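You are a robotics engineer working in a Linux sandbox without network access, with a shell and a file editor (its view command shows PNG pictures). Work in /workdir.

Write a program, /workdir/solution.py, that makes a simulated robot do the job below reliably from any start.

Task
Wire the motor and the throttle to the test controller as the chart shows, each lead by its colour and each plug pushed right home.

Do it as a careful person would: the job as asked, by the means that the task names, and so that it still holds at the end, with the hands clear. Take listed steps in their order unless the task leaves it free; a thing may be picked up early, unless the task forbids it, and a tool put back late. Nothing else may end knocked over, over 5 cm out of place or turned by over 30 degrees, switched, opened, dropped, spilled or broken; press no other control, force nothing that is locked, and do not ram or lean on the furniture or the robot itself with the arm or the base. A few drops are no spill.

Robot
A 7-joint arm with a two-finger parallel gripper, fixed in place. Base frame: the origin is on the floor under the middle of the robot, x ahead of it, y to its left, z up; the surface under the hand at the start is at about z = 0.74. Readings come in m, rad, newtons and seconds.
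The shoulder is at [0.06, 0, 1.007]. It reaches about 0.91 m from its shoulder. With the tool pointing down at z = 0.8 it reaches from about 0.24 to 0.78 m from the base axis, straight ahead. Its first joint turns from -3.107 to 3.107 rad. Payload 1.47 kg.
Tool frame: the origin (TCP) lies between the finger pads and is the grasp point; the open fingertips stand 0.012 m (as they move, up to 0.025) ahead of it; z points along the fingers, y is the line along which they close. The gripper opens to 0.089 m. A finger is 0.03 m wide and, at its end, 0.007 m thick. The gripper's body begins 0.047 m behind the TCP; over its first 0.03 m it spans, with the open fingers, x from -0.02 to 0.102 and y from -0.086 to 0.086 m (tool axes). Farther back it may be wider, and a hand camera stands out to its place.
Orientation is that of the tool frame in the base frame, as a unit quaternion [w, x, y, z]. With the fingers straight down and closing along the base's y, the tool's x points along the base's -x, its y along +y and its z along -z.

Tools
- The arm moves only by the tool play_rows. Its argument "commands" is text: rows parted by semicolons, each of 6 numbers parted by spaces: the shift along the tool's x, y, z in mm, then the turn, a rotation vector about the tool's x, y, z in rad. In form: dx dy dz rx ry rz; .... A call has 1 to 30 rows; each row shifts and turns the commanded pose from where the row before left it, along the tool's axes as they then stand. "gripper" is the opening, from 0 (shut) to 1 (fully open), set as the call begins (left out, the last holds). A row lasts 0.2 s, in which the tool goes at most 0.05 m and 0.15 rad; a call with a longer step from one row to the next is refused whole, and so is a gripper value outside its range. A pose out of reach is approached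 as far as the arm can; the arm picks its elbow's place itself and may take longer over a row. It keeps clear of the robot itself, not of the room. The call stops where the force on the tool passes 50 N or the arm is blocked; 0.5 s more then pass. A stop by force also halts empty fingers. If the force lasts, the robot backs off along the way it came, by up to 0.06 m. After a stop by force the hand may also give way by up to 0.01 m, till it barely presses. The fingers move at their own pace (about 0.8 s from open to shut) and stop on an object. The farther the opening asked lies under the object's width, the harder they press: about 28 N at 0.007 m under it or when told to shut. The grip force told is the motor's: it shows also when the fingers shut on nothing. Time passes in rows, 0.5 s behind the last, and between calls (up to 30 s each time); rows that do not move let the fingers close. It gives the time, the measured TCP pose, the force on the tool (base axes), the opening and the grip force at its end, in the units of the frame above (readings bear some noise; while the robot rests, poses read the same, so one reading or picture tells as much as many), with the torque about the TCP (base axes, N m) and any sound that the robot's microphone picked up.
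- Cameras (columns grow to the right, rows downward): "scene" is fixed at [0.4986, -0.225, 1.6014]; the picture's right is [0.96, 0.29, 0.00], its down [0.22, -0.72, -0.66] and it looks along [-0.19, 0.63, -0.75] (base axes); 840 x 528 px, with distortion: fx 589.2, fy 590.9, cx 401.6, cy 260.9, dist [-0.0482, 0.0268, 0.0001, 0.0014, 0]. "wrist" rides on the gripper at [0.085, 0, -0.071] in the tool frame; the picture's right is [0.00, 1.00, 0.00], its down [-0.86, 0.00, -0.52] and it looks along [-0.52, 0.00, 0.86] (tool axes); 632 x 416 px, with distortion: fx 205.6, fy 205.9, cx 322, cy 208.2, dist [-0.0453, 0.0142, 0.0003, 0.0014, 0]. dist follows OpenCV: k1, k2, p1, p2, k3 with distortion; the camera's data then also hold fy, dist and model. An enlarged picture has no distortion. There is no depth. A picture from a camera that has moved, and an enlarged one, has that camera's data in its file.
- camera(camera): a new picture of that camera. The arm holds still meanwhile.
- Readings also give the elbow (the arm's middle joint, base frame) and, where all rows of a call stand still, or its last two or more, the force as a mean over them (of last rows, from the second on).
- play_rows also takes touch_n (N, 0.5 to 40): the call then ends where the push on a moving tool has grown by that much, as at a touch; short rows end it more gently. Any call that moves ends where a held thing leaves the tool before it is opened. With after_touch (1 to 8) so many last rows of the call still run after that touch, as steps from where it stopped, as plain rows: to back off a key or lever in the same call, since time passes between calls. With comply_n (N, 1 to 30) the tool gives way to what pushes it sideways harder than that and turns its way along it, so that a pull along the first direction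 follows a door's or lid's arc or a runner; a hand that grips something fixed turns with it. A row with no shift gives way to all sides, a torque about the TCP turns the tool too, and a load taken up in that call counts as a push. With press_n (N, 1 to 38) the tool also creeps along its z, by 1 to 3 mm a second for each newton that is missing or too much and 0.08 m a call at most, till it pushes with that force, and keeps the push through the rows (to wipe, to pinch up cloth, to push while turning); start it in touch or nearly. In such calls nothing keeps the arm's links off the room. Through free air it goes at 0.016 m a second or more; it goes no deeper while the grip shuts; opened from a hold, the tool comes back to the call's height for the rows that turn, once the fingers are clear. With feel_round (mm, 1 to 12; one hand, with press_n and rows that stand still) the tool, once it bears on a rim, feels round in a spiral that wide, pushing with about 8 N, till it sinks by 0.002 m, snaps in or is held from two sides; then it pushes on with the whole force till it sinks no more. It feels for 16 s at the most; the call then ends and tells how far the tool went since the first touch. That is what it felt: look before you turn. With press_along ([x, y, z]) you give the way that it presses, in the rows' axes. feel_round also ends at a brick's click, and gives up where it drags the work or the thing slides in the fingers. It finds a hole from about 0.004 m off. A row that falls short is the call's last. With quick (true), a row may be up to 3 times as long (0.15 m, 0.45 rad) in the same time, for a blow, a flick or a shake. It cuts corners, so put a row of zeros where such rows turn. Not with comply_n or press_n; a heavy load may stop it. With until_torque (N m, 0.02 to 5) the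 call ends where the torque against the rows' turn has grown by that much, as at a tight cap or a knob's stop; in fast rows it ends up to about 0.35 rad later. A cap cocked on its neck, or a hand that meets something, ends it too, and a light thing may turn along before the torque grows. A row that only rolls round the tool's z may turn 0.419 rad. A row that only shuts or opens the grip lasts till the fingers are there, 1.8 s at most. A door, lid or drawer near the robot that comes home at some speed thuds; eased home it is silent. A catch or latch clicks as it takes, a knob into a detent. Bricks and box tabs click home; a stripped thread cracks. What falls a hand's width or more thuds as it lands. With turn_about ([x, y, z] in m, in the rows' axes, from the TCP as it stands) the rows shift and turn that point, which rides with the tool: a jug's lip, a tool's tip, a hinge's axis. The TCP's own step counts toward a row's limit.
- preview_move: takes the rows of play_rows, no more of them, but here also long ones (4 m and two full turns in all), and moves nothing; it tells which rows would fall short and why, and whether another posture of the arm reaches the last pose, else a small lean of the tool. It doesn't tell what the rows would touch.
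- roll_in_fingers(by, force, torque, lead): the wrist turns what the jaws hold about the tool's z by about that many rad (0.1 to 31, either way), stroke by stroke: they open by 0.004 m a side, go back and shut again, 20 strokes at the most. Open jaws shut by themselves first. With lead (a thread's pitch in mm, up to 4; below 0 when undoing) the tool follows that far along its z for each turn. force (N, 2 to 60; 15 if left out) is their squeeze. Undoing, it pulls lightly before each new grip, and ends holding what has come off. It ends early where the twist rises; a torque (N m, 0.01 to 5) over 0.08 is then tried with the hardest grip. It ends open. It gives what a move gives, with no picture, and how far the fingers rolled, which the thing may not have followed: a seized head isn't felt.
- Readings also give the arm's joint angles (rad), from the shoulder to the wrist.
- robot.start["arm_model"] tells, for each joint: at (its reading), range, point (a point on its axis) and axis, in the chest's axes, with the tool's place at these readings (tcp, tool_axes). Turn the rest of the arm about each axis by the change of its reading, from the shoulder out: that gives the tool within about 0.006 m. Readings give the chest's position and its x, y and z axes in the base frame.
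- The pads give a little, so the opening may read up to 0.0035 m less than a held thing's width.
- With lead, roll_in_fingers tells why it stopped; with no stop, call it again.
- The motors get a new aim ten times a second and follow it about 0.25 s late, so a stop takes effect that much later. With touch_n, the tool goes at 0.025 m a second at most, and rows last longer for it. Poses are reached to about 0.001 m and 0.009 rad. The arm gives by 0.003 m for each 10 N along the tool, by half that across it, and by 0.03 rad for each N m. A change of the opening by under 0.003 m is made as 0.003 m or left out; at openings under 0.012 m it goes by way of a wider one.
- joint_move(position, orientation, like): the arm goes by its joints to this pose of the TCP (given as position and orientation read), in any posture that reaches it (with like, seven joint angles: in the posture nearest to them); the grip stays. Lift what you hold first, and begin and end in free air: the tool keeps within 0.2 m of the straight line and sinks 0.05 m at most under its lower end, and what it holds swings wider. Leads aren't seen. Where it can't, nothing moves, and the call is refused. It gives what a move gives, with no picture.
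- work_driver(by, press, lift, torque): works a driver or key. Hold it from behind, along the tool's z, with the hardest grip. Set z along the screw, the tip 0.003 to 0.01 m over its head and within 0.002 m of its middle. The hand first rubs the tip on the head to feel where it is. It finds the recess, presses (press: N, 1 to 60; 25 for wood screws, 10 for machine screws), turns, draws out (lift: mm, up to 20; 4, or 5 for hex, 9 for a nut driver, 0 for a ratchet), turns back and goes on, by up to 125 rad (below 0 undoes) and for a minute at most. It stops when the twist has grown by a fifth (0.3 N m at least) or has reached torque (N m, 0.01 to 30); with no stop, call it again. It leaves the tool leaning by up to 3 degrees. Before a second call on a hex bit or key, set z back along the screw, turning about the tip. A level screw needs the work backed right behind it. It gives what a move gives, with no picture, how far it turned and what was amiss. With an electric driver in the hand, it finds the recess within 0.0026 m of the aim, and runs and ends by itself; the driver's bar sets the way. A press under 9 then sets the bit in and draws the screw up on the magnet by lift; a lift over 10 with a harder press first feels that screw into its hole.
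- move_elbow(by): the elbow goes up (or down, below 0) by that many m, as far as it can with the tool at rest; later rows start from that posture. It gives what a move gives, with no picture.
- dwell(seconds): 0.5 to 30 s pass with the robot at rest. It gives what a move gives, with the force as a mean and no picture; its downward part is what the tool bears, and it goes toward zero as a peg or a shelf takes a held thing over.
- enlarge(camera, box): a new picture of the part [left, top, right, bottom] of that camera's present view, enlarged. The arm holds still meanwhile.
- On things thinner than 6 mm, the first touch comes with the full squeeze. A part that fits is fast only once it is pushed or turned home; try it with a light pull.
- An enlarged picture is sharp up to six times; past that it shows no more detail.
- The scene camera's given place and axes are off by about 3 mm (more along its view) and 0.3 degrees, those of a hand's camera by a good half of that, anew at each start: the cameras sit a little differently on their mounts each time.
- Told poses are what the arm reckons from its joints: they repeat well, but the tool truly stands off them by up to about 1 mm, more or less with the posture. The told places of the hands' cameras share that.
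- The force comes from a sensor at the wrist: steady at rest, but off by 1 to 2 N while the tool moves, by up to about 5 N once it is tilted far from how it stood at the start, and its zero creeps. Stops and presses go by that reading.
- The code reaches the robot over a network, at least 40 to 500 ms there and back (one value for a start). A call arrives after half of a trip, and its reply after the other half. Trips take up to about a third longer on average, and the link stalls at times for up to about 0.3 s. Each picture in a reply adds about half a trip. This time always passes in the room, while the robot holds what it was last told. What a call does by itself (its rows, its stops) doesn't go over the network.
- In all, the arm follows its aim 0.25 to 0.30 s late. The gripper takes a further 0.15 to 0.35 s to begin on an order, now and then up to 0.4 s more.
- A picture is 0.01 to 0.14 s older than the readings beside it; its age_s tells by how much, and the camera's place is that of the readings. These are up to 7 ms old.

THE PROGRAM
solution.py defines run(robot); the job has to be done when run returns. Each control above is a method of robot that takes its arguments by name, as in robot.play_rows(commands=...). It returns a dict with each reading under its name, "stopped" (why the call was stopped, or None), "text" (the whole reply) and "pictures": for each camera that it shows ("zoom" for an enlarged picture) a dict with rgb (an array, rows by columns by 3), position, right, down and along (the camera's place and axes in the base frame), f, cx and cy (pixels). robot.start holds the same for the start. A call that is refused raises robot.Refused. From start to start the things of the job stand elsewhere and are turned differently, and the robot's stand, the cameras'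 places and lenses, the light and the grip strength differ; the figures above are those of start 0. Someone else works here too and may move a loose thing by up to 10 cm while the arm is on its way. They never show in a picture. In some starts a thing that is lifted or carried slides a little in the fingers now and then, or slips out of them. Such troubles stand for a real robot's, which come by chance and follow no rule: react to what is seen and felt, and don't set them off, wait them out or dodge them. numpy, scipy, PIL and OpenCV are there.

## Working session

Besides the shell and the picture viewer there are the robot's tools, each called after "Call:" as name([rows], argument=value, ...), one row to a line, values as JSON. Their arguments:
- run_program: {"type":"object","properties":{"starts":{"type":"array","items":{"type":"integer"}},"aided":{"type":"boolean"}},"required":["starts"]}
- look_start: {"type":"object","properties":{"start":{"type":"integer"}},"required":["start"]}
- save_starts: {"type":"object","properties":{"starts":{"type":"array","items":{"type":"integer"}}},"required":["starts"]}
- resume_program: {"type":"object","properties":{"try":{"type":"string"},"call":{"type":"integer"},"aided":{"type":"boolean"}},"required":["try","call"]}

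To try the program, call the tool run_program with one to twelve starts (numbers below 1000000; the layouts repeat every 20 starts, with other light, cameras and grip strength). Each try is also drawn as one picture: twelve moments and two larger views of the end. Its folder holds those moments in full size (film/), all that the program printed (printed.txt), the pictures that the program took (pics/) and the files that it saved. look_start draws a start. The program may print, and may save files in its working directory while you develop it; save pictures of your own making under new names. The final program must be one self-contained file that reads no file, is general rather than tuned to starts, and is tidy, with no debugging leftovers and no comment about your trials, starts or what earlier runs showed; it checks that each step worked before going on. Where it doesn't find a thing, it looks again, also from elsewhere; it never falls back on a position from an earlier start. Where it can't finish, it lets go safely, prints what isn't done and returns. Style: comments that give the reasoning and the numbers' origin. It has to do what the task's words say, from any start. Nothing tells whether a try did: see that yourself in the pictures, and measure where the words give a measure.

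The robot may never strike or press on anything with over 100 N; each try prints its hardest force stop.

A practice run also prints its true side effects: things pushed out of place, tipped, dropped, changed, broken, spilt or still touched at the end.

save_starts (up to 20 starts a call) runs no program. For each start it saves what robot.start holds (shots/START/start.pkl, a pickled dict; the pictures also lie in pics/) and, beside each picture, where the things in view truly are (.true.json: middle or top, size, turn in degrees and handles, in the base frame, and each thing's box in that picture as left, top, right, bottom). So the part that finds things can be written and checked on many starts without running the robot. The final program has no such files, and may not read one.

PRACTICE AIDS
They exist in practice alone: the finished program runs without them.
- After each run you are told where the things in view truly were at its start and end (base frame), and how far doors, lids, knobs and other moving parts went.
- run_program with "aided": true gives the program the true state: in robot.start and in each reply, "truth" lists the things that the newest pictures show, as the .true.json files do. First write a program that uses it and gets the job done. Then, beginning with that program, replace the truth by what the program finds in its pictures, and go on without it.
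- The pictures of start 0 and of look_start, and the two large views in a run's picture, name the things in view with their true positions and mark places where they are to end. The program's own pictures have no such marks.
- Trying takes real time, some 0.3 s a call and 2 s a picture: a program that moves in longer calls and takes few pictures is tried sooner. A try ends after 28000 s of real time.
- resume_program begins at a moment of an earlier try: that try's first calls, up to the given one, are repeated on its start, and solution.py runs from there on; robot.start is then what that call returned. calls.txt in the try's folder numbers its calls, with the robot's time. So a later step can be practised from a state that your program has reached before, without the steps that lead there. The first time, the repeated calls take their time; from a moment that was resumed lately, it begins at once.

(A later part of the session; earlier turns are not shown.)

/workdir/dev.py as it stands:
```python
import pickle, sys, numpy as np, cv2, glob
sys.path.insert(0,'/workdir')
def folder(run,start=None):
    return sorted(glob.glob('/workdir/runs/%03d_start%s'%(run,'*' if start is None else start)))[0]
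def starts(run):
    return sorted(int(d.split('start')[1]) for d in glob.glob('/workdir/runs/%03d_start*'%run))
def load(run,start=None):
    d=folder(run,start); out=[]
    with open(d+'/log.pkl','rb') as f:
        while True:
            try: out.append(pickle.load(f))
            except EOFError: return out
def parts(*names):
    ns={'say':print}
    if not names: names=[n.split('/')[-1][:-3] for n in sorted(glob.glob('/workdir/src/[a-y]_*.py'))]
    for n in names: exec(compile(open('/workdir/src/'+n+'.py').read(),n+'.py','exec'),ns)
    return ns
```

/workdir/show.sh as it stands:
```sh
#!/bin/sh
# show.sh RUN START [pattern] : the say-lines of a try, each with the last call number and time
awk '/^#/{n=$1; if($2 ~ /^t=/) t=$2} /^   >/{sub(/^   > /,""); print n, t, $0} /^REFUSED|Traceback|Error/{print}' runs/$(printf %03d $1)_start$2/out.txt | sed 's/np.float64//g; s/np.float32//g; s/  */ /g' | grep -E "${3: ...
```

```bash
cd /workdir && cat src/f_sight.py; cat pic.py replay.py
```

```text
COLOURS = ("yellow", "green", "blue", "white", "red")
# Where leads can lie, in the row's frame: s from, to, n from, to.
FIELD = (-0.55, 0.57, -0.30, 0.20)


def paint(mask, view, points):
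    """Fill the picture of a convex solid, given by its corners. What lies beside or behind the lens is cut off."""
    lines = np.vstack([np.linspace(a, b, 12) for a, b in itertools.combinations(points, 2)])
    q = (lines - view.at) @ view.axes
    lines = lines[np.hypot(q[:, 0], q[:, 1]) < 2.4 * q[:, 2]]
    if len(lines) > 2:
        cv2.fillConvexPoly(mask, cv2.convexHull(np.rint(view.pixels(lines)).astype(np.int32)), 1)


class Sight:
    """A wrist picture of the bench, sorted into the leads' colours."""

    def __init__(self, view, row, arm, seated):
        self.view, self.level = view, row.base([0, 0, BODY[2]])
        hidden = np.zeros(view.rgb.shape[:2], np.uint8)
        for s0, s1, n0, n1, top in BLOCKS[:2]:
            paint(hidden, view, row.base(corners((s0 - 0.002, s1 + 0.002), (n0 - 0.002, n1), (0, top + 0.002))))
        ring = np.array([heading(a) for a in np.arange(12) * np.pi / 6])
        for s, n, radius, top in DRUMS:
            paint(hidden, view, row.base(np.vstack([ring * (radius + 0.004) + [s, n, h] for h in (0.1, top)])))
        for name in seated:
            paint(hidden, view, row.base(corners((-0.01, 0.01), (-0.039, 0), (-0.009, 0.009)) + [SOCKETS[name], 0, SOCKET_H]))
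        for part in finger_parts(arm.width) + PALM_PARTS[:1]:
            paint(hidden, view, arm.at + part @ arm.axes.T)
        hidden = cv2.dilate(hidden, np.ones((3, 3), np.uint8)) > 0
        u, v = np.meshgrid(np.arange(0, view.size[0], 4), np.arange(0, view.size[1], 4))
        s, n, _ = row.local(view.on_plane(np.c_[u.ravel(), v.ravel()], row.origin)).T
        field = ((s > FIELD[0]) & (s < FIELD[1]) & (n > FIELD[2]) & (n < FIELD[3])).reshape(u.shape)
        hidden |= cv2.resize(field.astype(np.uint8), tuple(view.size), interpolation=cv2.INTER_NEAREST) == 0
        self.shown = (~hidden).astype(np.float32)
        self.grey = np.median(view.rgb[~hidden] if not hidden.all() else view.rgb.reshape(-1, 3), 0).astype(np.float32)
        ratio = cv2.GaussianBlur(view.rgb.astype(np.float32), (0, 0), 0.6) / self.grey
        self.own = {name: share * self.shown for name, share in colour_maps(ratio, 0.3, 0.7).items()}
        # White and black are judged against the bench nearby (the median over 0.07 m), which has shadows.
        level = np.where(hidden, 1.0, ratio.mean(2))
        size = int(np.clip(0.07 * view.f[0] / (view.at[2] - BENCH_Z) / 8, 3, 100)) * 2 + 1
        near = cv2.medianBlur(np.clip(level[::4, ::4] * 100, 0, 255).astype(np.uint8), size)
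        near = cv2.resize(near, tuple(view.size)).astype(np.float32) / 100 + 1e-3
        self.own["white"] = ramp(ratio.min(2) / near, 1.12, 1.40) * self.shown
        self.dark = ramp(ratio.max(2) / near, 0.75, 0.5) * self.shown

    def others(self, colour):
        return np.max([share for name, share in self.own.items() if name != colour], 0)

    def read(self, image, points):
        return np.nan_to_num(self.view.sample(points, image))

    def plugs(self, colour):
        """The plugs of one colour that lie on the bench, best first."""
        view, own, rest = self.view, self.own[colour], self.others(colour)
        scale = view.f[0] / (view.at[2] - BENCH_Z)
        # A cord is too thin to fill a blur of 4 mm; a plug's body isn't.
        bulk = cv2.GaussianBlur(own, (0, 0), 0.004 * scale)
        window = np.ones((int(0.02 * scale) | 1,) * 2, np.uint8)
        v, u = np.nonzero((bulk > 0.55) & (bulk == cv2.dilate(bulk, window)))
        if not len(u):
            return []
        order = np.argsort(-bulk[v, u])[:12]
        body = np.minimum(own + 0.7 * rest, 1)
        found = [self.match(colour, middle, own, body)
                 for middle in view.on_plane(np.c_[u, v][order], self.level)]
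        kept = []
        for plug in sorted(found, key=lambda plug: -plug.support):
            if plug.support > 0.55 and not any(plug.overlaps(other) for other in kept):
                plug.under = self.cover(plug)
                kept.append(plug)
        return kept

    def cover(self, plug):
        """The colour of a cord that lies across the plug's top, or None."""
        top = plug.points(corners(np.linspace(-0.014, 0.014, 15), np.linspace(-0.006, 0.006, 7), (BODY[2],)))
        shares = {name: self.read(share, top).mean() for name, share in self.own.items() if name != plug.colour}
        return max(shares, key=shares.get) if max(shares.values()) > 0.05 else None

    def match(self, colour, middle, own, body):
        """The best pose near a point: own colour on the body, none beside it or ahead, and a black boot behind."""
        inside = corners(np.linspace(-0.012, 0.012, 7), (-0.0055, -0.004, 0, 0.004, 0.0055), (-0.002, 0.004))
        boot = corners((-0.0185, -0.0205), (-0.0015, 0, 0.0015), (0.002,))
        best = Plug.lying(colour, middle, 0.0)
        for yaws, reach, step in ((np.arange(0, 360, 12), 0.012, 0.002), (np.arange(-9, 10, 3), 0.002, 0.0007)):
            places = best.at + lattice(([1, 0, 0], reach, step), ([0, 1, 0], reach, step))
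            scores = []
            for yaw in best.yaw + rad(yaws):
                axes = turn(UP * yaw)
                # Seen aslant, the body's top and foot spread its outline by this much.
                sight = (middle - self.view.at) @ axes
                spread = BODY[:2] + 0.005 * abs(sight[:2] / sight[2]) + 0.003
                nose = spread[0] + (PIN[colour] if colour == "white" else 0)
                outside = np.vstack([corners(np.linspace(-0.012, 0.012, 7), (-spread[1], spread[1]), (0,)),
                                     corners((-spread[0], nose), (-0.006, -0.005, 0.005, 0.006), (0,))])
                on, off, black = (self.read(image, places[:, None] + local @ axes.T).mean(1)
                                  for image, local in ((body, inside), (own, outside), (self.dark, boot)))
                score = 0.75 * on - 0.6 * off + 0.25 * black
                scores.append((score.max(), yaw, places[score.argmax()]))
            score, yaw, place = max(scores, key=lambda item: item[0])
            best = Plug.lying(colour, place, yaw)
        # A plug that is partly hidden may be matched askew, so a whole view of it is to rank higher.
        whole = self.read(self.shown, best.points(corners((-0.024, -0.012, 0, 0.012, 0.02), (-0.007, 0.007), (0,))))
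        best.support = float(score * (0.7 + 0.3 * whole.mean()))
        return best


class Survey:
    """What several sights show together: the loose plugs, and a map of each colour on the bench."""

    CELL = 0.0015

    def __init__(self, row):
        self.row = row
        s, n = np.meshgrid(np.arange(*FIELD[:2], self.CELL), np.arange(*FIELD[2:], self.CELL))
        self.cells = row.base(np.stack([s, n, np.full(s.shape, 0.003)], -1))
        self.steepness = np.zeros(s.shape)
        self.maps = {colour: np.zeros(s.shape, np.float32) for colour in COLOURS}
        self.plugs = {colour: [] for colour in COLOURS}
        self.gaps = {}

    def add(self, sight, colours):
        # Each cell is taken from the sight that looks down on it most steeply, where height shifts things least.
        rays = sight.view.at - self.cells
        steepness = rays[..., 2] / np.linalg.norm(rays, axis=-1) * (sight.read(sight.shown, self.cells) > 0.99)
        better = steepness > self.steepness
        self.steepness[better] = steepness[better]
        for colour in COLOURS:
            self.maps[colour][better] = sight.read(sight.own[colour], self.cells)[better]
        for colour in colours:
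            plugs, self.plugs[colour] = self.plugs[colour] + sight.plugs(colour), []
            for plug in sorted(plugs, key=lambda plug: -plug.support):
                if not any(plug.overlaps(other) for other in self.plugs[colour]):
                    self.plugs[colour].append(plug)
        self.gaps = {}

    def read(self, image, points):
        return np.nan_to_num(sample(image, (self.row.local(points)[..., :2] - FIELD[::2]) / self.CELL))

    def others(self, colour):
        return np.max([share for name, share in self.maps.items() if name != colour], 0)

    def gap(self, colour, points):
        """The least distance from these points to a lead of another colour."""
        if colour not in self.gaps:
            self.gaps[colour] = (ndimage.distance_transform_edt(self.others(colour) < 0.4) * self.CELL).astype(np.float32)
        return self.read(self.gaps[colour], points).min()

    def cord(self, plug, length, leeway=0.003):
        """Points 6 mm apart along a plug's cord from its boot on; the search carries on under other cords."""
        own = cv2.GaussianBlur(self.maps[plug.colour], (0, 0), 1.0)
        worth = np.minimum(own + 0.3 * self.others(plug.colour), 1)
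        paths = plug.points([[-BODY[0] - BOOT, y, 0] for y in np.arange(-leeway, leeway + 0.001, 0.003)])[:, None]
        paths[..., 2] = self.row.origin[2] + 0.002
        yaws, scores = np.full(len(paths), plug.yaw + np.pi), np.zeros(len(paths))
        bends = rad([-24, -12, -4, 4, 12, 24])
        for _ in range(int(length / 0.006)):
            yaws = (yaws[:, None] + bends).ravel()
            paths = np.repeat(paths, len(bends), 0)
            ahead = paths[:, -1] + 0.006 * np.c_[np.cos(yaws), np.sin(yaws), np.zeros(len(yaws))]
            scores = (scores[:, None] - bends ** 2).ravel() + self.read(worth, ahead)
            keep = np.argsort(-scores)[:150]
            paths, yaws, scores = np.concatenate([paths, ahead[:, None]], 1)[keep], yaws[keep], scores[keep]
        on_cord = np.r_[True, self.read(worth, paths[0, 1:]) > 0.2]
        lost = np.nonzero(np.convolve(~on_cord, np.ones(4), "valid") == 4)[0]
        path = paths[0, :lost[0]] if len(lost) else paths[0]
        return path[:1 + np.nonzero(np.r_[True, self.read(own, path)[1:] > 0.2])[0][-1]]

    def finger_room(self, colour, point, yaw):
        """The share of the fingers' footprint at a point of a cord that is free of everything but that cord."""
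        local = corners(np.arange(-0.018, 0.019, 0.003), np.arange(-0.0195, 0.02, 0.0015), (0,))
        points = point + local @ turn(UP * yaw).T
        taken = self.read(self.others(colour), points) + self.read(self.maps[colour], points) * (abs(local[:, 1]) > 0.008)
        return np.mean(taken < 0.4)
# pic.py RUN START COLS SCALE call... : the first picture at or after each call number, in tmp/m.png
import sys; from dev import *
run,start,cols,scale=int(sys.argv[1]),int(sys.argv[2]),int(sys.argv[3]),float(sys.argv[4])
L=[e for e in load(run,start) if isinstance(e[2],dict)]; ims=[]
for c in sys.argv[5:]:
    c=int(c)
    while not L[c][2].get('pictures'): c+=1
    p=list(L[c][2]['pictures'].values())[0]; im=np.array(p['rgb'])[...,::-1]
    im=cv2.resize(im,(int(632*scale),int(416*scale)),interpolation=cv2.INTER_AREA)
    cv2.putText(im,'#%d'%c,(4,16),0,.55,(0,255,255),2); ims.append(im)
while len(ims)%cols: ims.append(ims[0]*0)
cv2.imwrite('tmp/m.png',np.vstack([np.hstack(ims[i:i+cols]) for i in range(0,len(ims),cols)]))
# replay(run,start,hook): runs the try's own solution.py against its logged replies; hook(ns) may patch it first.
from dev import *
class Refused(Exception): pass
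class End(BaseException): pass
def replay(run,start,hook,upto=None):
    L=load(run,start); src=open(folder(run,start)+'/solution.py').read().split('# ---- development logger')[0]
    ns={'say':lambda *a:None,'print':lambda *a:None}; exec(compile(src,'sol','exec'),ns)
    class Rb:
        n=0; k=0
        def __getattr__(s,name):
            def call(**kw):
                s.k+=1
                if s.k>=len(L) or (upto and s.n>=upto): raise End
                nm,kw0,o=L[s.k]; assert nm==name,(s.k,nm,name)
                if isinstance(o,str): raise Refused(o)
                s.n+=1; return o
            return call
    rb=Rb(); rb.start=L[0][2]; rb.Refused=Refused; ns['rb']=rb
    hook(ns)
    try: ns['run'](rb)
    except End: pass
    return ns
def pack(p): return (p.colour,p.at,p.axes,p.support,p.under)
```

Call:
run_program(starts=[20,22,24,31,33,37,39,23])

```text
start 20: the program ran to its end; ended at 810 s after 552 calls; force stops 0; side effects: none; picture: runs/011_start20/film.png
truly, at the start (base frame, m): yellow lead middle [0.158, 0.416, 0.743]; yellow plug middle [0.151, 0.54, 0.747], turned -16.0 degrees; yellow plug middle [0.228, 0.518, 0.747], turned -16.0 degrees; green lead middle [0.08, 0.54, 0.743]; green plug middle [0.106, 0.66, 0.747], turned -31.0 degrees; green plug middle [0.175, 0.619, 0.747], turned -31.0 degrees; blue lead middle [0.259, 0.378, 0.746]; blue plug middle [0.327, 0.479, 0.747], turned -55.0 degrees; blue plug middle [0.373, 0.414, 0.747], turned -55.0 degrees; white lead middle [0.279, 0.252, 0.743]; white plug middle [0.324, 0.369, 0.747], turned -40.0 degrees; white plug middle [0.386, 0.317, 0.747], turned -40.0 degrees; red lead middle [0.445, 0.135, 0.743]; red plug middle [0.514, 0.24, 0.747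], turned -52.0 degrees; red plug middle [0.564, 0.177, 0.747], turned -52.0 degrees
truly, at the end (base frame, m): yellow lead middle [0.168, 0.523, 0.759]; yellow plug middle [0.173, 0.669, 0.78], turned -45.0 degrees; yellow plug middle [0.316, 0.526, 0.78], turned -45.0 degrees; green lead middle [0.22, 0.48, 0.764]; green plug middle [0.204, 0.638, 0.78], turned -45.0 degrees; green plug middle [0.378, 0.464, 0.78], turned -45.0 degrees; blue lead middle [0.214, 0.474, 0.761]; blue plug middle [0.235, 0.607, 0.78], turned -45.0 degrees; blue plug middle [0.347, 0.495, 0.78], turned -45.0 degrees; white lead middle [0.262, 0.429, 0.761]; white plug middle [0.268, 0.577, 0.78], turned -44.0 degrees; white plug middle [0.411, 0.434, 0.78], turned -45.0 degrees; red lead middle [0.389, 0.291, 0.76]; red plug middle [0.442, 0.403, 0.78], turned -45.0 degrees; red plug middle [0.504, 0.341, 0.78], turned -44.0 degrees; wiring chart middle [0.583, 0.694, 0.928], turned -48.0 degrees
All ten plugs are home.

start 22: the program ran to its end; ended at 1332 s after 755 calls; force stops 2, the hardest at 71 N; side effects: none; picture: runs/011_start22/film.png
truly, at the start (base frame, m): yellow lead middle [0.342, 0.313, 0.744]; yellow plug middle [0.462, 0.285, 0.747], turned -122.0 degrees; yellow plug middle [0.42, 0.217, 0.747], turned -122.0 degrees; green lead middle [0.436, 0.42, 0.743]; green plug middle [0.551, 0.466, 0.747], turned -87.0 degrees; green plug middle [0.555, 0.387, 0.747], turned -86.0 degrees; blue lead middle [0.386, 0.237, 0.743]; blue plug middle [0.509, 0.226, 0.747], turned -114.0 degrees; blue plug middle [0.477, 0.153, 0.747], turned -114.0 degrees; white lead middle [0.307, 0.021, 0.743]; white plug middle [0.416, 0.082,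 0.747], turned -79.0 degrees; white plug middle [0.431, 0.004, 0.747], turned -79.0 degrees; red lead middle [0.381, -0.208, 0.743]; red plug middle [0.485, -0.138, 0.747], turned -74.0 degrees; red plug middle [0.507, -0.215, 0.747], turned -74.0 degrees
truly, at the end (base frame, m): yellow lead middle [0.44, 0.239, 0.766]; yellow plug middle [0.544, 0.351, 0.779], turned -91.0 degrees; yellow plug middle [0.546, 0.148, 0.78], turned -90.0 degrees; green lead middle [0.446, 0.186, 0.765]; green plug middle [0.546, 0.307, 0.78], turned -90.0 degrees; green plug middle [0.546, 0.06, 0.78], turned -90.0 degrees; blue lead middle [0.434, 0.183, 0.759]; blue plug middle [0.546, 0.263, 0.78], turned -90.0 degrees; blue plug middle [0.546, 0.104, 0.78], turned -90.0 degrees; white lead middle [0.439, 0.116, 0.761]; white plug middle [0.547, 0.219, 0.78], turned -90.0 degrees; white plug middle [0.547, 0.016, 0.78], turned -91.0 degrees; red lead middle [0.431, -0.069, 0.76]; red plug middle [0.548, -0.028, 0.78], turned -90.0 degrees; red plug middle [0.548, -0.115, 0.78], turned -90.0 degrees; wiring chart middle [0.858, 0.006, 0.928], turned -95.0 degrees
Trying again: the hand didn't get where it was sent.
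Trying again: the hand didn't get where it was sent.
Trying again: the yellow plug isn't home in A.
Trying again: the fingers didn't close on the yellow plug alone.
All ten plugs are home.

start 24: the program ran to its end; ended at 852 s after 560 calls; force stops 0; side effects: none; picture: runs/011_start24/film.png
truly, at the start (base frame, m): yellow lead middle [0.279, 0.489, 0.743]; yellow plug middle [0.351, 0.595, 0.747], turned -59.0 degrees; yellow plug middle [0.392, 0.526, 0.747], turned -59.0 degrees; green lead middle [0.123, 0.544, 0.743]; green plug middle [0.23, 0.606, 0.747], turned -79.0 degrees; green plug middle [0.246, 0.528, 0.747], turned -79.0 degrees; blue lead middle [0.397, 0.353, 0.743]; blue plug middle [0.476, 0.448, 0.747], turned -59.0 degrees; blue plug middle [0.518, 0.38, 0.747], turned -59.0 degrees; white lead middle [0.36, 0.273, 0.744]; white plug middle [0.444, 0.367, 0.747], turned -60.0 degrees; white plug middle [0.483, 0.297, 0.747], turned -60.0 degrees; red lead middle [0.732, 0.083, 0.743]; red plug middle [0.761, 0.206, 0.747], turned -32.0 degrees; red plug middle [0.829, 0.164, 0.747], turned -32.0 degrees
truly, at the end (base frame, m): yellow lead middle [0.353, 0.482, 0.759]; yellow plug middle [0.35, 0.634, 0.78], turned -45.0 degrees; yellow plug middle [0.493, 0.491, 0.78], turned -45.0 degrees; green lead middle [0.397, 0.445, 0.765]; green plug middle [0.38, 0.603, 0.78], turned -45.0 degrees; green plug middle [0.555, 0.429, 0.78], turned -45.0 degrees; blue lead middle [0.391, 0.435, 0.76]; blue plug middle [0.412, 0.572, 0.78], turned -45.0 degrees; blue plug middle [0.524, 0.46, 0.78], turned -45.0 degrees; white lead middle [0.439, 0.394, 0.76]; white plug middle [0.444, 0.542, 0.78], turned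 -45.0 degrees; white plug middle [0.588, 0.399, 0.78], turned -45.0 degrees; red lead middle [0.566, 0.256, 0.76]; red plug middle [0.619, 0.368, 0.78], turned -45.0 degrees; red plug middle [0.681, 0.306, 0.78], turned -45.0 degrees
All ten plugs are home.

start 31: the program ran to its end; ended at 11 s after 10 calls; force stops 0; side effects: none; picture: runs/011_start31/film.png
truly, at the start (base frame, m): yellow lead middle [0.215, 0.433, 0.743]; yellow plug middle [0.229, 0.546, 0.747], turned -15.0 degrees; yellow plug middle [0.306, 0.525, 0.747], turned -15.0 degrees; green lead middle [0.103, 0.631, 0.743]; green plug middle [0.124, 0.753, 0.747], turned -29.0 degrees; green plug middle [0.194, 0.714, 0.747], turned -29.0 degrees; blue lead middle [0.249, 0.34, 0.743]; blue plug middle [0.299, 0.453, 0.747], turned -43.0 degrees; blue plug middle [0.358, 0.399, 0.747], turned -43.0 degrees; white lead middle [0.335, 0.221, 0.743]; white plug middle [0.374, 0.341, 0.747], turned -36.0 degrees; white plug middle [0.438, 0.293, 0.747], turned -36.0 degrees; red lead middle [0.559, 0.175, 0.743]; red plug middle [0.656, 0.255, 0.747], turned -69.0 degrees; red plug middle [0.685, 0.181, 0.747], turned -69.0 degrees
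truly, at the end (base frame, m): yellow lead middle [0.215, 0.433, 0.743]; yellow plug middle [0.229, 0.546, 0.747], turned -15.0 degrees; yellow plug middle [0.306, 0.525, 0.747], turned -15.0 degrees; blue lead middle [0.249, 0.34, 0.743]; blue plug middle [0.299, 0.453, 0.747], turned -43.0 degrees; blue plug middle [0.358, 0.399, 0.747], turned -43.0 degrees; white lead middle [0.335, 0.221, 0.743]; white plug middle [0.374, 0.341, 0.747], turned -36.0 degrees; white plug middle [0.438, 0.293, 0.747], turned -36.0 degrees; red lead middle [0.559, 0.175, 0.743]; red plug middle [0.656, 0.255, 0.747], turned -69.0 degrees; red plug middle [0.685, 0.181, 0.747], turned -69.0 degrees
Giving up: the sockets are nowhere in sight.
Not done. Sockets not seen to be wired: U, V, W, motor HALL, A, B, C, HALL, SPEED, OUT.

start 33: the program ran to its end; ended at 941 s after 645 calls; force stops 0; side effects: none; picture: runs/011_start33/film.png
truly, at the start (base frame, m): yellow lead middle [0.286, 0.436, 0.743]; yellow plug middle [0.366, 0.53, 0.747], turned -59.0 degrees; yellow plug middle [0.407, 0.461, 0.747], turned -59.0 degrees; green lead middle [0.225, 0.622, 0.743]; green plug middle [0.258, 0.741, 0.747], turned -34.0 degrees; green plug middle [0.324, 0.696, 0.747], turned -34.0 degrees; blue lead middle [0.385, 0.374, 0.743]; blue plug middle [0.478, 0.456, 0.747], turned -67.0 degrees; blue plug middle [0.509, 0.382, 0.747], turned -67.0 degrees; white lead middle [0.514, 0.202, 0.743]; white plug middle [0.586, 0.304, 0.747], turned -54.0 degrees; white plug middle [0.633, 0.24, 0.747], turned -54.0 degrees; red lead middle [0.777, 0.144, 0.743]; red plug middle [0.798, 0.268, 0.747], turned -28.0 degrees; red plug middle [0.869, 0.23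, 0.747], turned -28.0 degrees
truly, at the end (base frame, m): yellow lead middle [0.349, 0.486, 0.756]; yellow plug middle [0.35, 0.634, 0.78], turned -45.0 degrees; yellow plug middle [0.493, 0.49, 0.78], turned -45.0 degrees; green lead middle [0.396, 0.447, 0.764]; green plug middle [0.381, 0.603, 0.78], turned -45.0 degrees; green plug middle [0.556, 0.428, 0.78], turned -45.0 degrees; blue lead middle [0.39, 0.436, 0.759]; blue plug middle [0.412, 0.572, 0.78], turned -44.0 degrees; blue plug middle [0.524, 0.459, 0.78], turned -45.0 degrees; white lead middle [0.441, 0.392, 0.76]; white plug middle [0.444, 0.542, 0.78], turned -44.0 degrees; white plug middle [0.588, 0.398, 0.78], turned -45.0 degrees; red lead middle [0.567, 0.254, 0.759]; red plug middle [0.619, 0.368, 0.78], turned -45.0 degrees; red plug middle [0.681, 0.306, 0.78], turned -45.0 degrees; wiring chart middle [0.837, 0.62, 0.928], turned -48.0 degrees
Trying again: the fingers didn't close on the green cord alone.
All ten plugs are home.

start 37: the program ran to its end; ended at 1783 s after 1054 calls; force stops 5, the hardest at 81 N; side effects: none; picture: runs/011_start37/film.png
truly, at the start (base frame, m): yellow lead middle [0.153, 0.412, 0.743]; yellow plug middle [0.183, 0.531, 0.747], turned -32.0 degrees; yellow plug middle [0.251, 0.488, 0.747], turned -33.0 degrees; green lead middle [0.014, 0.706, 0.743]; green plug middle [0.116, 0.775, 0.747], turned -74.0 degrees; green plug middle [0.138, 0.698, 0.747], turned -74.0 degrees; blue lead middle [0.187, 0.406, 0.744]; blue plug middle [0.298, 0.467, 0.747], turned -77.0 degrees; blue plug middle [0.307, 0.385, 0.747], turned -81.0 degrees; white lead middle [0.412, 0.208, 0.743]; white plug middle [0.395,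 0.332, 0.747], turned -11.0 degrees; white plug middle [0.473, 0.317, 0.747], turned -11.0 degrees; red lead middle [0.476, 0.044, 0.743]; red plug middle [0.471, 0.169, 0.747], turned -16.0 degrees; red plug middle [0.548, 0.147, 0.747], turned -16.0 degrees
truly, at the end (base frame, m): yellow lead middle [0.22, 0.51, 0.771]; yellow plug middle [0.352, 0.491, 0.78], turned -45.0 degrees; yellow plug middle [0.208, 0.634, 0.78], turned -45.0 degrees; green lead middle [0.253, 0.448, 0.761]; green plug middle [0.239, 0.602, 0.78], turned -44.0 degrees; green plug middle [0.414, 0.429, 0.78], turned -46.0 degrees; blue lead middle [0.247, 0.443, 0.753]; blue plug middle [0.27, 0.572, 0.78], turned -45.0 degrees; blue plug middle [0.383, 0.46, 0.78], turned -45.0 degrees; white lead middle [0.286, 0.424, 0.766]; white plug middle [0.302, 0.542, 0.78], turned -47.0 degrees; white plug middle [0.446, 0.399, 0.78], turned -46.0 degrees; red lead middle [0.424, 0.256, 0.76]; red plug middle [0.478, 0.368, 0.78], turned -45.0 degrees; red plug middle [0.539, 0.306, 0.78], turned -45.0 degrees; wiring chart middle [0.698, 0.595, 0.928], turned -51.0 degrees
Trying again: a cord lies over the yellow plug.
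Trying again: the hand didn't get where it was sent.
Trying again: the hand didn't get where it was sent.
Trying again: the hand didn't get where it was sent.
Trying again: the hand didn't get where it was sent.
Trying again: the hand didn't get where it was sent.
Trying again: the yellow plug isn't home in U.
Trying again: the yellow lead couldn't be carried on.
Trying again: the yellow lead couldn't be carried on.
Trying again: the yellow plug isn't home in A.
All ten plugs are home.

start 39: the program ran to its end; ended at 1070 s after 777 calls; force stops 0; side effects: none; picture: runs/011_start39/film.png
truly, at the start (base frame, m): yellow lead middle [0.307, 0.326, 0.743]; yellow plug middle [0.339, 0.442, 0.747], turned -34.0 degrees; yellow plug middle [0.407, 0.404, 0.747], turned -36.0 degrees; green lead middle [0.274, 0.562, 0.743]; green plug middle [0.26, 0.685, 0.747], turned -12.0 degrees; green plug middle [0.338, 0.668, 0.747], turned -12.0 degrees; blue lead middle [0.375, 0.38, 0.743]; blue plug middle [0.467, 0.465, 0.747], turned -62.0 degrees; blue plug middle [0.498, 0.39, 0.747], turned -63.0 degrees; white lead middle [0.473, 0.287, 0.743]; white plug middle [0.578, 0.356, 0.747], turned -76.0 degrees; white plug middle [0.598, 0.278, 0.747], turned -76.0 degrees; red lead middle [0.835, 0.145, 0.743]; red plug middle [0.808, 0.268, 0.747], turned -6.0 degrees; red plug middle [0.888, 0.259, 0.747], turned -6.0 degrees
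truly, at the end (base frame, m): yellow lead middle [0.397, 0.445, 0.765]; yellow plug middle [0.385, 0.599, 0.78], turned -45.0 degrees; yellow plug middle [0.529, 0.455, 0.78], turned -45.0 degrees; green lead middle [0.43, 0.413, 0.764]; green plug middle [0.416, 0.568, 0.78], turned -45.0 degrees; green plug middle [0.591, 0.393, 0.78], turned -45.0 degrees; blue lead middle [0.427, 0.4, 0.758]; blue plug middle [0.447, 0.536, 0.779], turned -45.0 degrees; blue plug middle [0.56, 0.424, 0.78], turned -45.0 degrees; white lead middle [0.476, 0.357, 0.761]; white plug middle [0.48, 0.506, 0.78], turned -44.0 degrees; white plug middle [0.623, 0.363, 0.78], turned -45.0 degrees; red lead middle [0.601, 0.221, 0.76]; red plug middle [0.655, 0.332, 0.78], turned -45.0 degrees; red plug middle [0.716, 0.271, 0.78], turned -45.0 degrees; wiring chart middle [0.927, 0.503, 0.928], turned -43.0 degrees
All ten plugs are home.

start 23: the program ran to its end; ended at 1233 s after 827 calls; force stops 0; side effects: none; picture: runs/011_start23/film.png
truly, at the start (base frame, m): yellow lead middle [0.197, 0.496, 0.743]; yellow plug middle [0.298, 0.568, 0.747], turned -73.0 degrees; yellow plug middle [0.321, 0.491, 0.747], turned -73.0 degrees; green lead middle [0.158, 0.727, 0.743]; green plug middle [0.257, 0.802, 0.747], turned -72.0 degrees; green plug middle [0.282, 0.726, 0.747], turned -72.0 degrees; blue lead middle [0.363, 0.406, 0.743]; blue plug middle [0.416, 0.518, 0.747], turned -44.0 degrees; blue plug middle [0.473, 0.462, 0.747], turned -44.0 degrees; white lead middle [0.437, 0.253, 0.743]; white plug middle [0.525, 0.342, 0.747], turned -63.0 degrees; white plug middle [0.561, 0.271, 0.747], turned -63.0 degrees; red lead middle [0.636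, 0.115, 0.743]; red plug middle [0.631, 0.24, 0.747], turned -16.0 degrees; red plug middle [0.707, 0.218, 0.747], turned -16.0 degrees
truly, at the end (base frame, m): yellow lead middle [0.31, 0.523, 0.76]; yellow plug middle [0.314, 0.669, 0.78], turned -45.0 degrees; yellow plug middle [0.458, 0.526, 0.78], turned -45.0 degrees; green lead middle [0.37, 0.479, 0.761]; green plug middle [0.346, 0.638, 0.78], turned -45.0 degrees; green plug middle [0.52, 0.464, 0.78], turned -45.0 degrees; blue lead middle [0.344, 0.486, 0.76]; blue plug middle [0.377, 0.607, 0.78], turned -45.0 degrees; blue plug middle [0.489, 0.495, 0.78], turned -45.0 degrees; white lead middle [0.395, 0.446, 0.763]; white plug middle [0.409, 0.577, 0.78], turned -45.0 degrees; white plug middle [0.552, 0.434, 0.78], turned -46.0 degrees; red lead middle [0.53, 0.291, 0.76]; red plug middle [0.584, 0.403, 0.78], turned -45.0 degrees; red plug middle [0.646, 0.342, 0.78], turned -45.0 degrees
Trying again: the fingers didn't close on the green cord alone.
All ten plugs are home.
```

```bash
cd /workdir; ./show.sh 11 22 . 170 | grep -v ' push ' | grep -vE 'plan|width|own top' | sed -n 1,200p | grep -B8 -A6 TROUBLE | cut -c1-170; grep -nE 'force on the tool|stopped|Stopped' runs/011_start22/out.txt | grep -v touch | cut -c1-420 | head
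```

```text
#486 t=835.5 next green C [-0.26 -0.115 0.007] 0 None False 1.0
#490 t=843.6 lying green [-0.2594 -0.1151 0.007 ] [-0.2 2.3 -3.2] 1.0 0.83 1.0 None
#498 t=857.9 held [ 0.6 0. -0.1] [-0. -0. -0.3] 0.7 1.0
#501 t=881.9 held [-0.4 -0.1 0.4] [0. 0. 0.1] 0.69 1.0
#516 t=903.9 pushed 15.0 29 snap left [ 0. -5. 0.7] off line [0.4 0.5]
#521 t=912.3 seated C [0.3 0. 0.1] 0.91 1.0
#534 t=934.5 next green V [-0.266 -0.054 0.007] 63 None False 1.0
#538 t=945.1 drag green [-0.169 -0.112 0.002] [ 0.082 -0.057 0. ] 0.95 -0.0015 1.0
#548 t=970.7 TROUBLE the hand didn't get where it was sent
#549 t=972.1 snag on rising [ 7.2 -0.8 -5.3]
#551 t=975.4 snag on rising [ 6.3 0.9 -4.4]
#553 t=979.1 snag on rising [ 2.5 2.3 -2.1]
#555 t=983.7 TROUBLE the hand didn't get where it was sent
#556 t=985.2 snag on rising [ 5.9 0.5 -5.4]
#558 t=988.4 snag on rising [ 5.5 1.3 -5.3]
#560 t=991.9 snag on rising [ 1.7 1.7 -2.2]
#574 t=1012.9 next green V [-0.181 -0.107 0.007] 54 None False 1.0
#578 t=1019.9 lying green [-0.182 -0.1081 0.0093] [-1.6 0.8 54.2] 1.0 0.81 1.0 None
#587 t=1036.3 held [ 0.1 -0.1 0.6] [-0.4 0.9 -0.2] 0.7 1.0
#589 t=1043.0 held [-0.9 0.4 0.4] [0.3 0.3 0.3] 0.67 1.0
#604 t=1065.2 pushed 15.7 28 snap left [ 0.7 -4.2 0.6] off line [0.3 0.6]
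#609 t=1074.0 seated V [ 0.4 -0.6 0.3] 0.93 1.0
#612 t=1077.9 seated U [-1. -0.2 0.4] 0.91 1.0
#615 t=1081.9 seated V [ 0.5 -0.7 0.3] 0.93 1.0
#618 t=1085.8 seated W [ 0.3 -0.8 0.3] 0.91 1.0
#621 t=1089.8 seated motor HALL [ 0.4 -0.8 0.8] 0.92 1.0
#624 t=1094.0 seated A [-6.6 -1.6 -0. ] 0.11 0.0
#624 t=1094.0 TROUBLE the yellow plug isn't home in A
#638 t=1119.7 next yellow A [-0.075 -0.194 0.007] -78 None False 1.0
#642 t=1128.9 lying yellow [-0.0741 -0.1957 0.0139] [ 7.5 -21.1 -68.8] 1.0 0.85 1.0 None
#647 t=1139.2 TROUBLE the fingers didn't close on the yellow plug alone
#662 t=1167.4 next yellow A [-0.074 -0.195 0.007] -78 None True 0.99
#666 t=1178.3 drag yellow [-0.126 -0.205 0.002] [-0.069 -0.01 0. ] 0.97 0.0035 1.0
#690 t=1221.9 next yellow A [-0.143 -0.203 0.007] -72 None False 1.0
#694 t=1231.0 lying yellow [-0.141 -0.2052 0.0095] [ -1.4 0.1 -70.9] 1.0 0.82 1.0 None
#702 t=1245.4 held [-0.2 -0.4 0.1] [-0. 0.5 -0.2] 0.76 1.0
#704 t=1258.0 held [ 0.4 0.5 -0.4] [-0. -2.9 0.1] 0.71 1.0
771:#548 t=970.7 {'commands': '7 rows', 'gripper': 1.0} p=[0.411, 0.2006, 0.8881] F=[10.8, -1.4, -7.6] T=[0.05, -0.39, 0.07] w=0.0475 g=0.0 J=[0.54, -0.13, -0.02, 2.44, -0.01, 0.8, -0.44] stops so far: 1, the hardest at 71 N | stopped in row 4: the force on the tool passed its limit at 71 N (the readings are from after the stop); the commanded pose is now the measured one (10.9s)
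782:#555 t=983.7 {'commands': '6 rows', 'gripper': 1.0} p=[0.4305, 0.192, 0.9074] F=[6.3, 0.5, -5.7] T=[0.06, -0.27, -0.07] w=0.0587 g=0.0 J=[0.5, -0.15, -0.02, 2.42, -0.01, 0.8, -0.45] stops so far: 2, the hardest at 71 N | stopped in row 4: the force on the tool passed its limit at 60 N (the readings are from after the stop); the commanded pose is now the measured one (12.5s)
```

```bash
cd /workdir && ls runs/011_start31/ runs/011_start31/pics; cat runs/011_start31/out.txt | cut -c1-250
```

```text
runs/011_start31/:
calls.txt
film
film.png
log.pkl
out.txt
pics
printed.txt
solution.py

runs/011_start31/pics:
000_scene.json
000_scene.png
000_wrist.json
000_wrist.png
002_wrist.json
002_wrist.png
003_scene.json
003_scene.png
005_wrist.json
005_wrist.png
006_scene.json
006_scene.png
008_wrist.json
008_wrist.png
009_scene.json
009_scene.png
#1 t=2.1 {'commands': '7 rows'} p=[0.1283, 0.4546, 1.1217] F=[0.2, 0.2, -0.2] T=[-0.02, 0.03, 0.01] w=0.0888 g=0.1 J=[1.18, -0.05, 0.24, 1.65, 0.01, 1.54, -1.73]  (1.5s)
#2 camera {'camera': 'wrist'} 
#3 camera {'camera': 'scene'} 
#4 t=5.7 {'commands': '12 rows'} p=[0.4339, 0.267, 1.1212] F=[-0.2, -0.1, 0.0] T=[0.01, -0.02, 0.0] w=0.0888 g=0.0 J=[0.81, -0.05, -0.18, 1.65, -0.01, 1.54, -2.52]  (2.0s)
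#5 camera {'camera': 'wrist'} 
#6 camera {'camera': 'scene'} 
#7 t=8.3 {'commands': '7 rows'} p=[0.5071, 0.1004, 1.1211] F=[0.1, -0.1, 0.0] T=[0.01, 0.02, 0.01] w=0.0888 g=0.0 J=[0.61, -0.05, -0.37, 1.66, -0.02, 1.54, -2.91]  (1.5s)
#8 camera {'camera': 'wrist'} 
#9 camera {'camera': 'scene'} 
#10 t=10.5 {'commands': '5 rows'} p=[0.3911, 0.0744, 1.1206] F=[0.1, -0.2, 0.0] T=[0.04, 0.03, 0.0] w=0.0888 g=0.1 J=[0.68, -0.48, -0.33, 2.03, -0.15, 1.57, -2.76]  (1.3s)
```

```bash
cd /workdir && sed -n 752,785p runs/011_start22/out.txt | sed 's/T=\[[^]]*\]//; s/J=\[[^]]*\]//' | cut -c1-230; python3 pic.py 11 22 2 0.8 538 561 564 567
```

```text
#533 t=934.5 {'commands': '1 rows'} p=[0.432, 0.4202, 1.025] F=[-0.4, 0.0, 0.3]  w=0.0884 g=0.0  mean force: [-0.44, -0.01, 0.3] (0.8s)
#534 enlarge {'camera': 'wrist', 'box': [136, 57, 508, 301]} 
   > plan 0.01 {'V': [-0.27, -0.05]}
   > next green V [-0.266 -0.054  0.007] 63 None False 1.0
#535 t=941.1 {'position': [0.4290073626469695, 0.25860480610446634, 1.0], 'orientation': [np.float64(0.0), np.float64(0.8870108331782224), np.float64(0.4617486132350325), np.float64(0.0)], 'like': [np.float64(0.6112707561749697), 
#536 t=943.9 {'commands': '9 rows', 'gripper': 0.30337078651685395} p=[0.4289, 0.2584, 0.8199] F=[-0.2, -0.3, 0.0]  w=0.0273 g=0.1   (2.4s)
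#537 t=945.1 {'commands': '1 rows'} p=[0.4289, 0.2584, 0.82] F=[-0.2, -0.4, 0.1]  w=0.0273 g=0.1  mean force: [-0.22, -0.35, -0.05] (1.0s)
#538 enlarge {'camera': 'wrist', 'box': [215, 98, 425, 236]} 
   > drag green [-0.169 -0.112  0.002] [ 0.082 -0.057  0.   ] 0.95 -0.0015 1.0
#539 t=947.1 {'commands': '2 rows'} p=[0.4288, 0.2583, 0.8293] F=[-0.4, 0.0, -0.2]  w=0.0273 g=0.0   (1.3s)
#540 t=949.2 {'commands': '6 rows', 'gripper': 0.17977528089887643} p=[0.4475, 0.288, 0.7809] F=[-0.1, -0.3, 0.1]  w=0.0161 g=0.1   (1.7s)
#541 t=951.8 {'commands': '8 rows', 'touch_n': 2.5} p=[0.4478, 0.2879, 0.7645] F=[-0.3, -0.2, 0.5]  w=0.0161 g=0.0  stopped in row 8: the force on the tool changed by as much as was asked; the commanded pose now lies on the row's 
#542 t=953.2 {'commands': '2 rows'} p=[0.4479, 0.2877, 0.7657] F=[-0.4, -0.1, -0.2]  w=0.0161 g=0.1   (1.2s)
#543 t=955.0 {'commands': '1 rows', 'gripper': 0.0} p=[0.4479, 0.2877, 0.7657] F=[-0.4, -0.2, -0.2]  w=0.0035 g=28.3  mean force: [-0.39, -0.21, -0.19] (4.5s)
   > cord width 0.0035 0.0009
#544 t=961.0 {'commands': '14 rows', 'touch_n': 5} p=[0.391, 0.2061, 0.7813] F=[1.9, -0.6, 0.1]  w=0.0035 g=27.6   (35.4s)
#545 t=962.8 {'commands': '4 rows', 'touch_n': 3} p=[0.3908, 0.2066, 0.7711] F=[2.4, -1.0, 0.6]  w=0.0035 g=28.0   (9.7s)
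#546 t=964.5 {'commands': '1 rows', 'gripper': 0.30337078651685395} p=[0.3905, 0.2061, 0.7715] F=[2.4, 0.0, 0.3]  w=0.0264 g=0.0  mean force: [2.18, -0.26, 0.34] (8.8s)
#547 t=968.0 {'commands': '4 rows', 'touch_n': 5} p=[0.392, 0.2056, 0.8295] F=[3.6, -0.6, -1.4]  w=0.0264 g=0.0   (16.1s)
#548 t=970.7 {'commands': '7 rows', 'gripper': 1.0} p=[0.411, 0.2006, 0.8881] F=[10.8, -1.4, -7.6]  w=0.0475 g=0.0  stops so far: 1, the hardest at 71 N | stopped in row 4: the force on the tool passed its limit at 71 N (the readi
   > TROUBLE the hand didn't get where it was sent
#549 t=972.1 {'commands': '4 rows', 'touch_n': 5} p=[0.4148, 0.1993, 0.8898] F=[7.2, -0.8, -5.3]  w=0.0480 g=0.0  stops so far: 1, the hardest at 71 N | stopped in row 1: the force on the tool changed by as much as was asked; the 
   > snag on rising [ 7.2 -0.8 -5.3]
#550 t=973.9 {'commands': '5 rows', 'touch_n': 5} p=[0.413, 0.1949, 0.8857] F=[7.4, 1.1, -5.4]  w=0.0480 g=0.1  stops so far: 1, the hardest at 71 N | stopped in row 4: the force on the tool changed by as much as was asked; the co
#551 t=975.4 {'commands': '4 rows', 'touch_n': 5} p=[0.4146, 0.1943, 0.8867] F=[6.3, 0.9, -4.4]  w=0.0480 g=0.0  stops so far: 1, the hardest at 71 N | stopped in row 1: the force on the tool changed by as much as was asked; the c
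   > snag on rising [ 6.3  0.9 -4.4]
#552 t=977.5 {'commands': '5 rows', 'touch_n': 5} p=[0.4241, 0.1858, 0.877] F=[-0.3, 0.4, -0.2]  w=0.0484 g=0.0  stops so far: 1, the hardest at 71 N (7.2s)
#553 t=979.1 {'commands': '5 rows', 'touch_n': 5} p=[0.4238, 0.1864, 0.8874] F=[2.5, 2.3, -2.1]  w=0.0484 g=0.1  stops so far: 1, the hardest at 71 N | stopped in row 2: the force on the tool changed by as much as was asked; the c
   > snag on rising [ 2.5  2.3 -2.1]
#554 t=981.2 {'commands': '5 rows', 'touch_n': 5} p=[0.4119, 0.1929, 0.8763] F=[4.2, 0.0, -2.6]  w=0.0480 g=0.0  stops so far: 1, the hardest at 71 N (8.7s)
#555 t=983.7 {'commands': '6 rows', 'gripper': 1.0} p=[0.4305, 0.192, 0.9074] F=[6.3, 0.5, -5.7]  w=0.0587 g=0.0  stops so far: 2, the hardest at 71 N | stopped in row 4: the force on the tool passed its limit at 60 N (the reading
   > TROUBLE the hand didn't get where it was sent
#556 t=985.2 {'commands': '3 rows', 'touch_n': 5} p=[0.4328, 0.192, 0.9088] F=[5.9, 0.5, -5.4]  w=0.0587 g=0.1  stops so far: 2, the hardest at 71 N | stopped in row 1: the force on the tool changed by as much as was asked; the co
   > snag on rising [ 5.9  0.5 -5.4]
```

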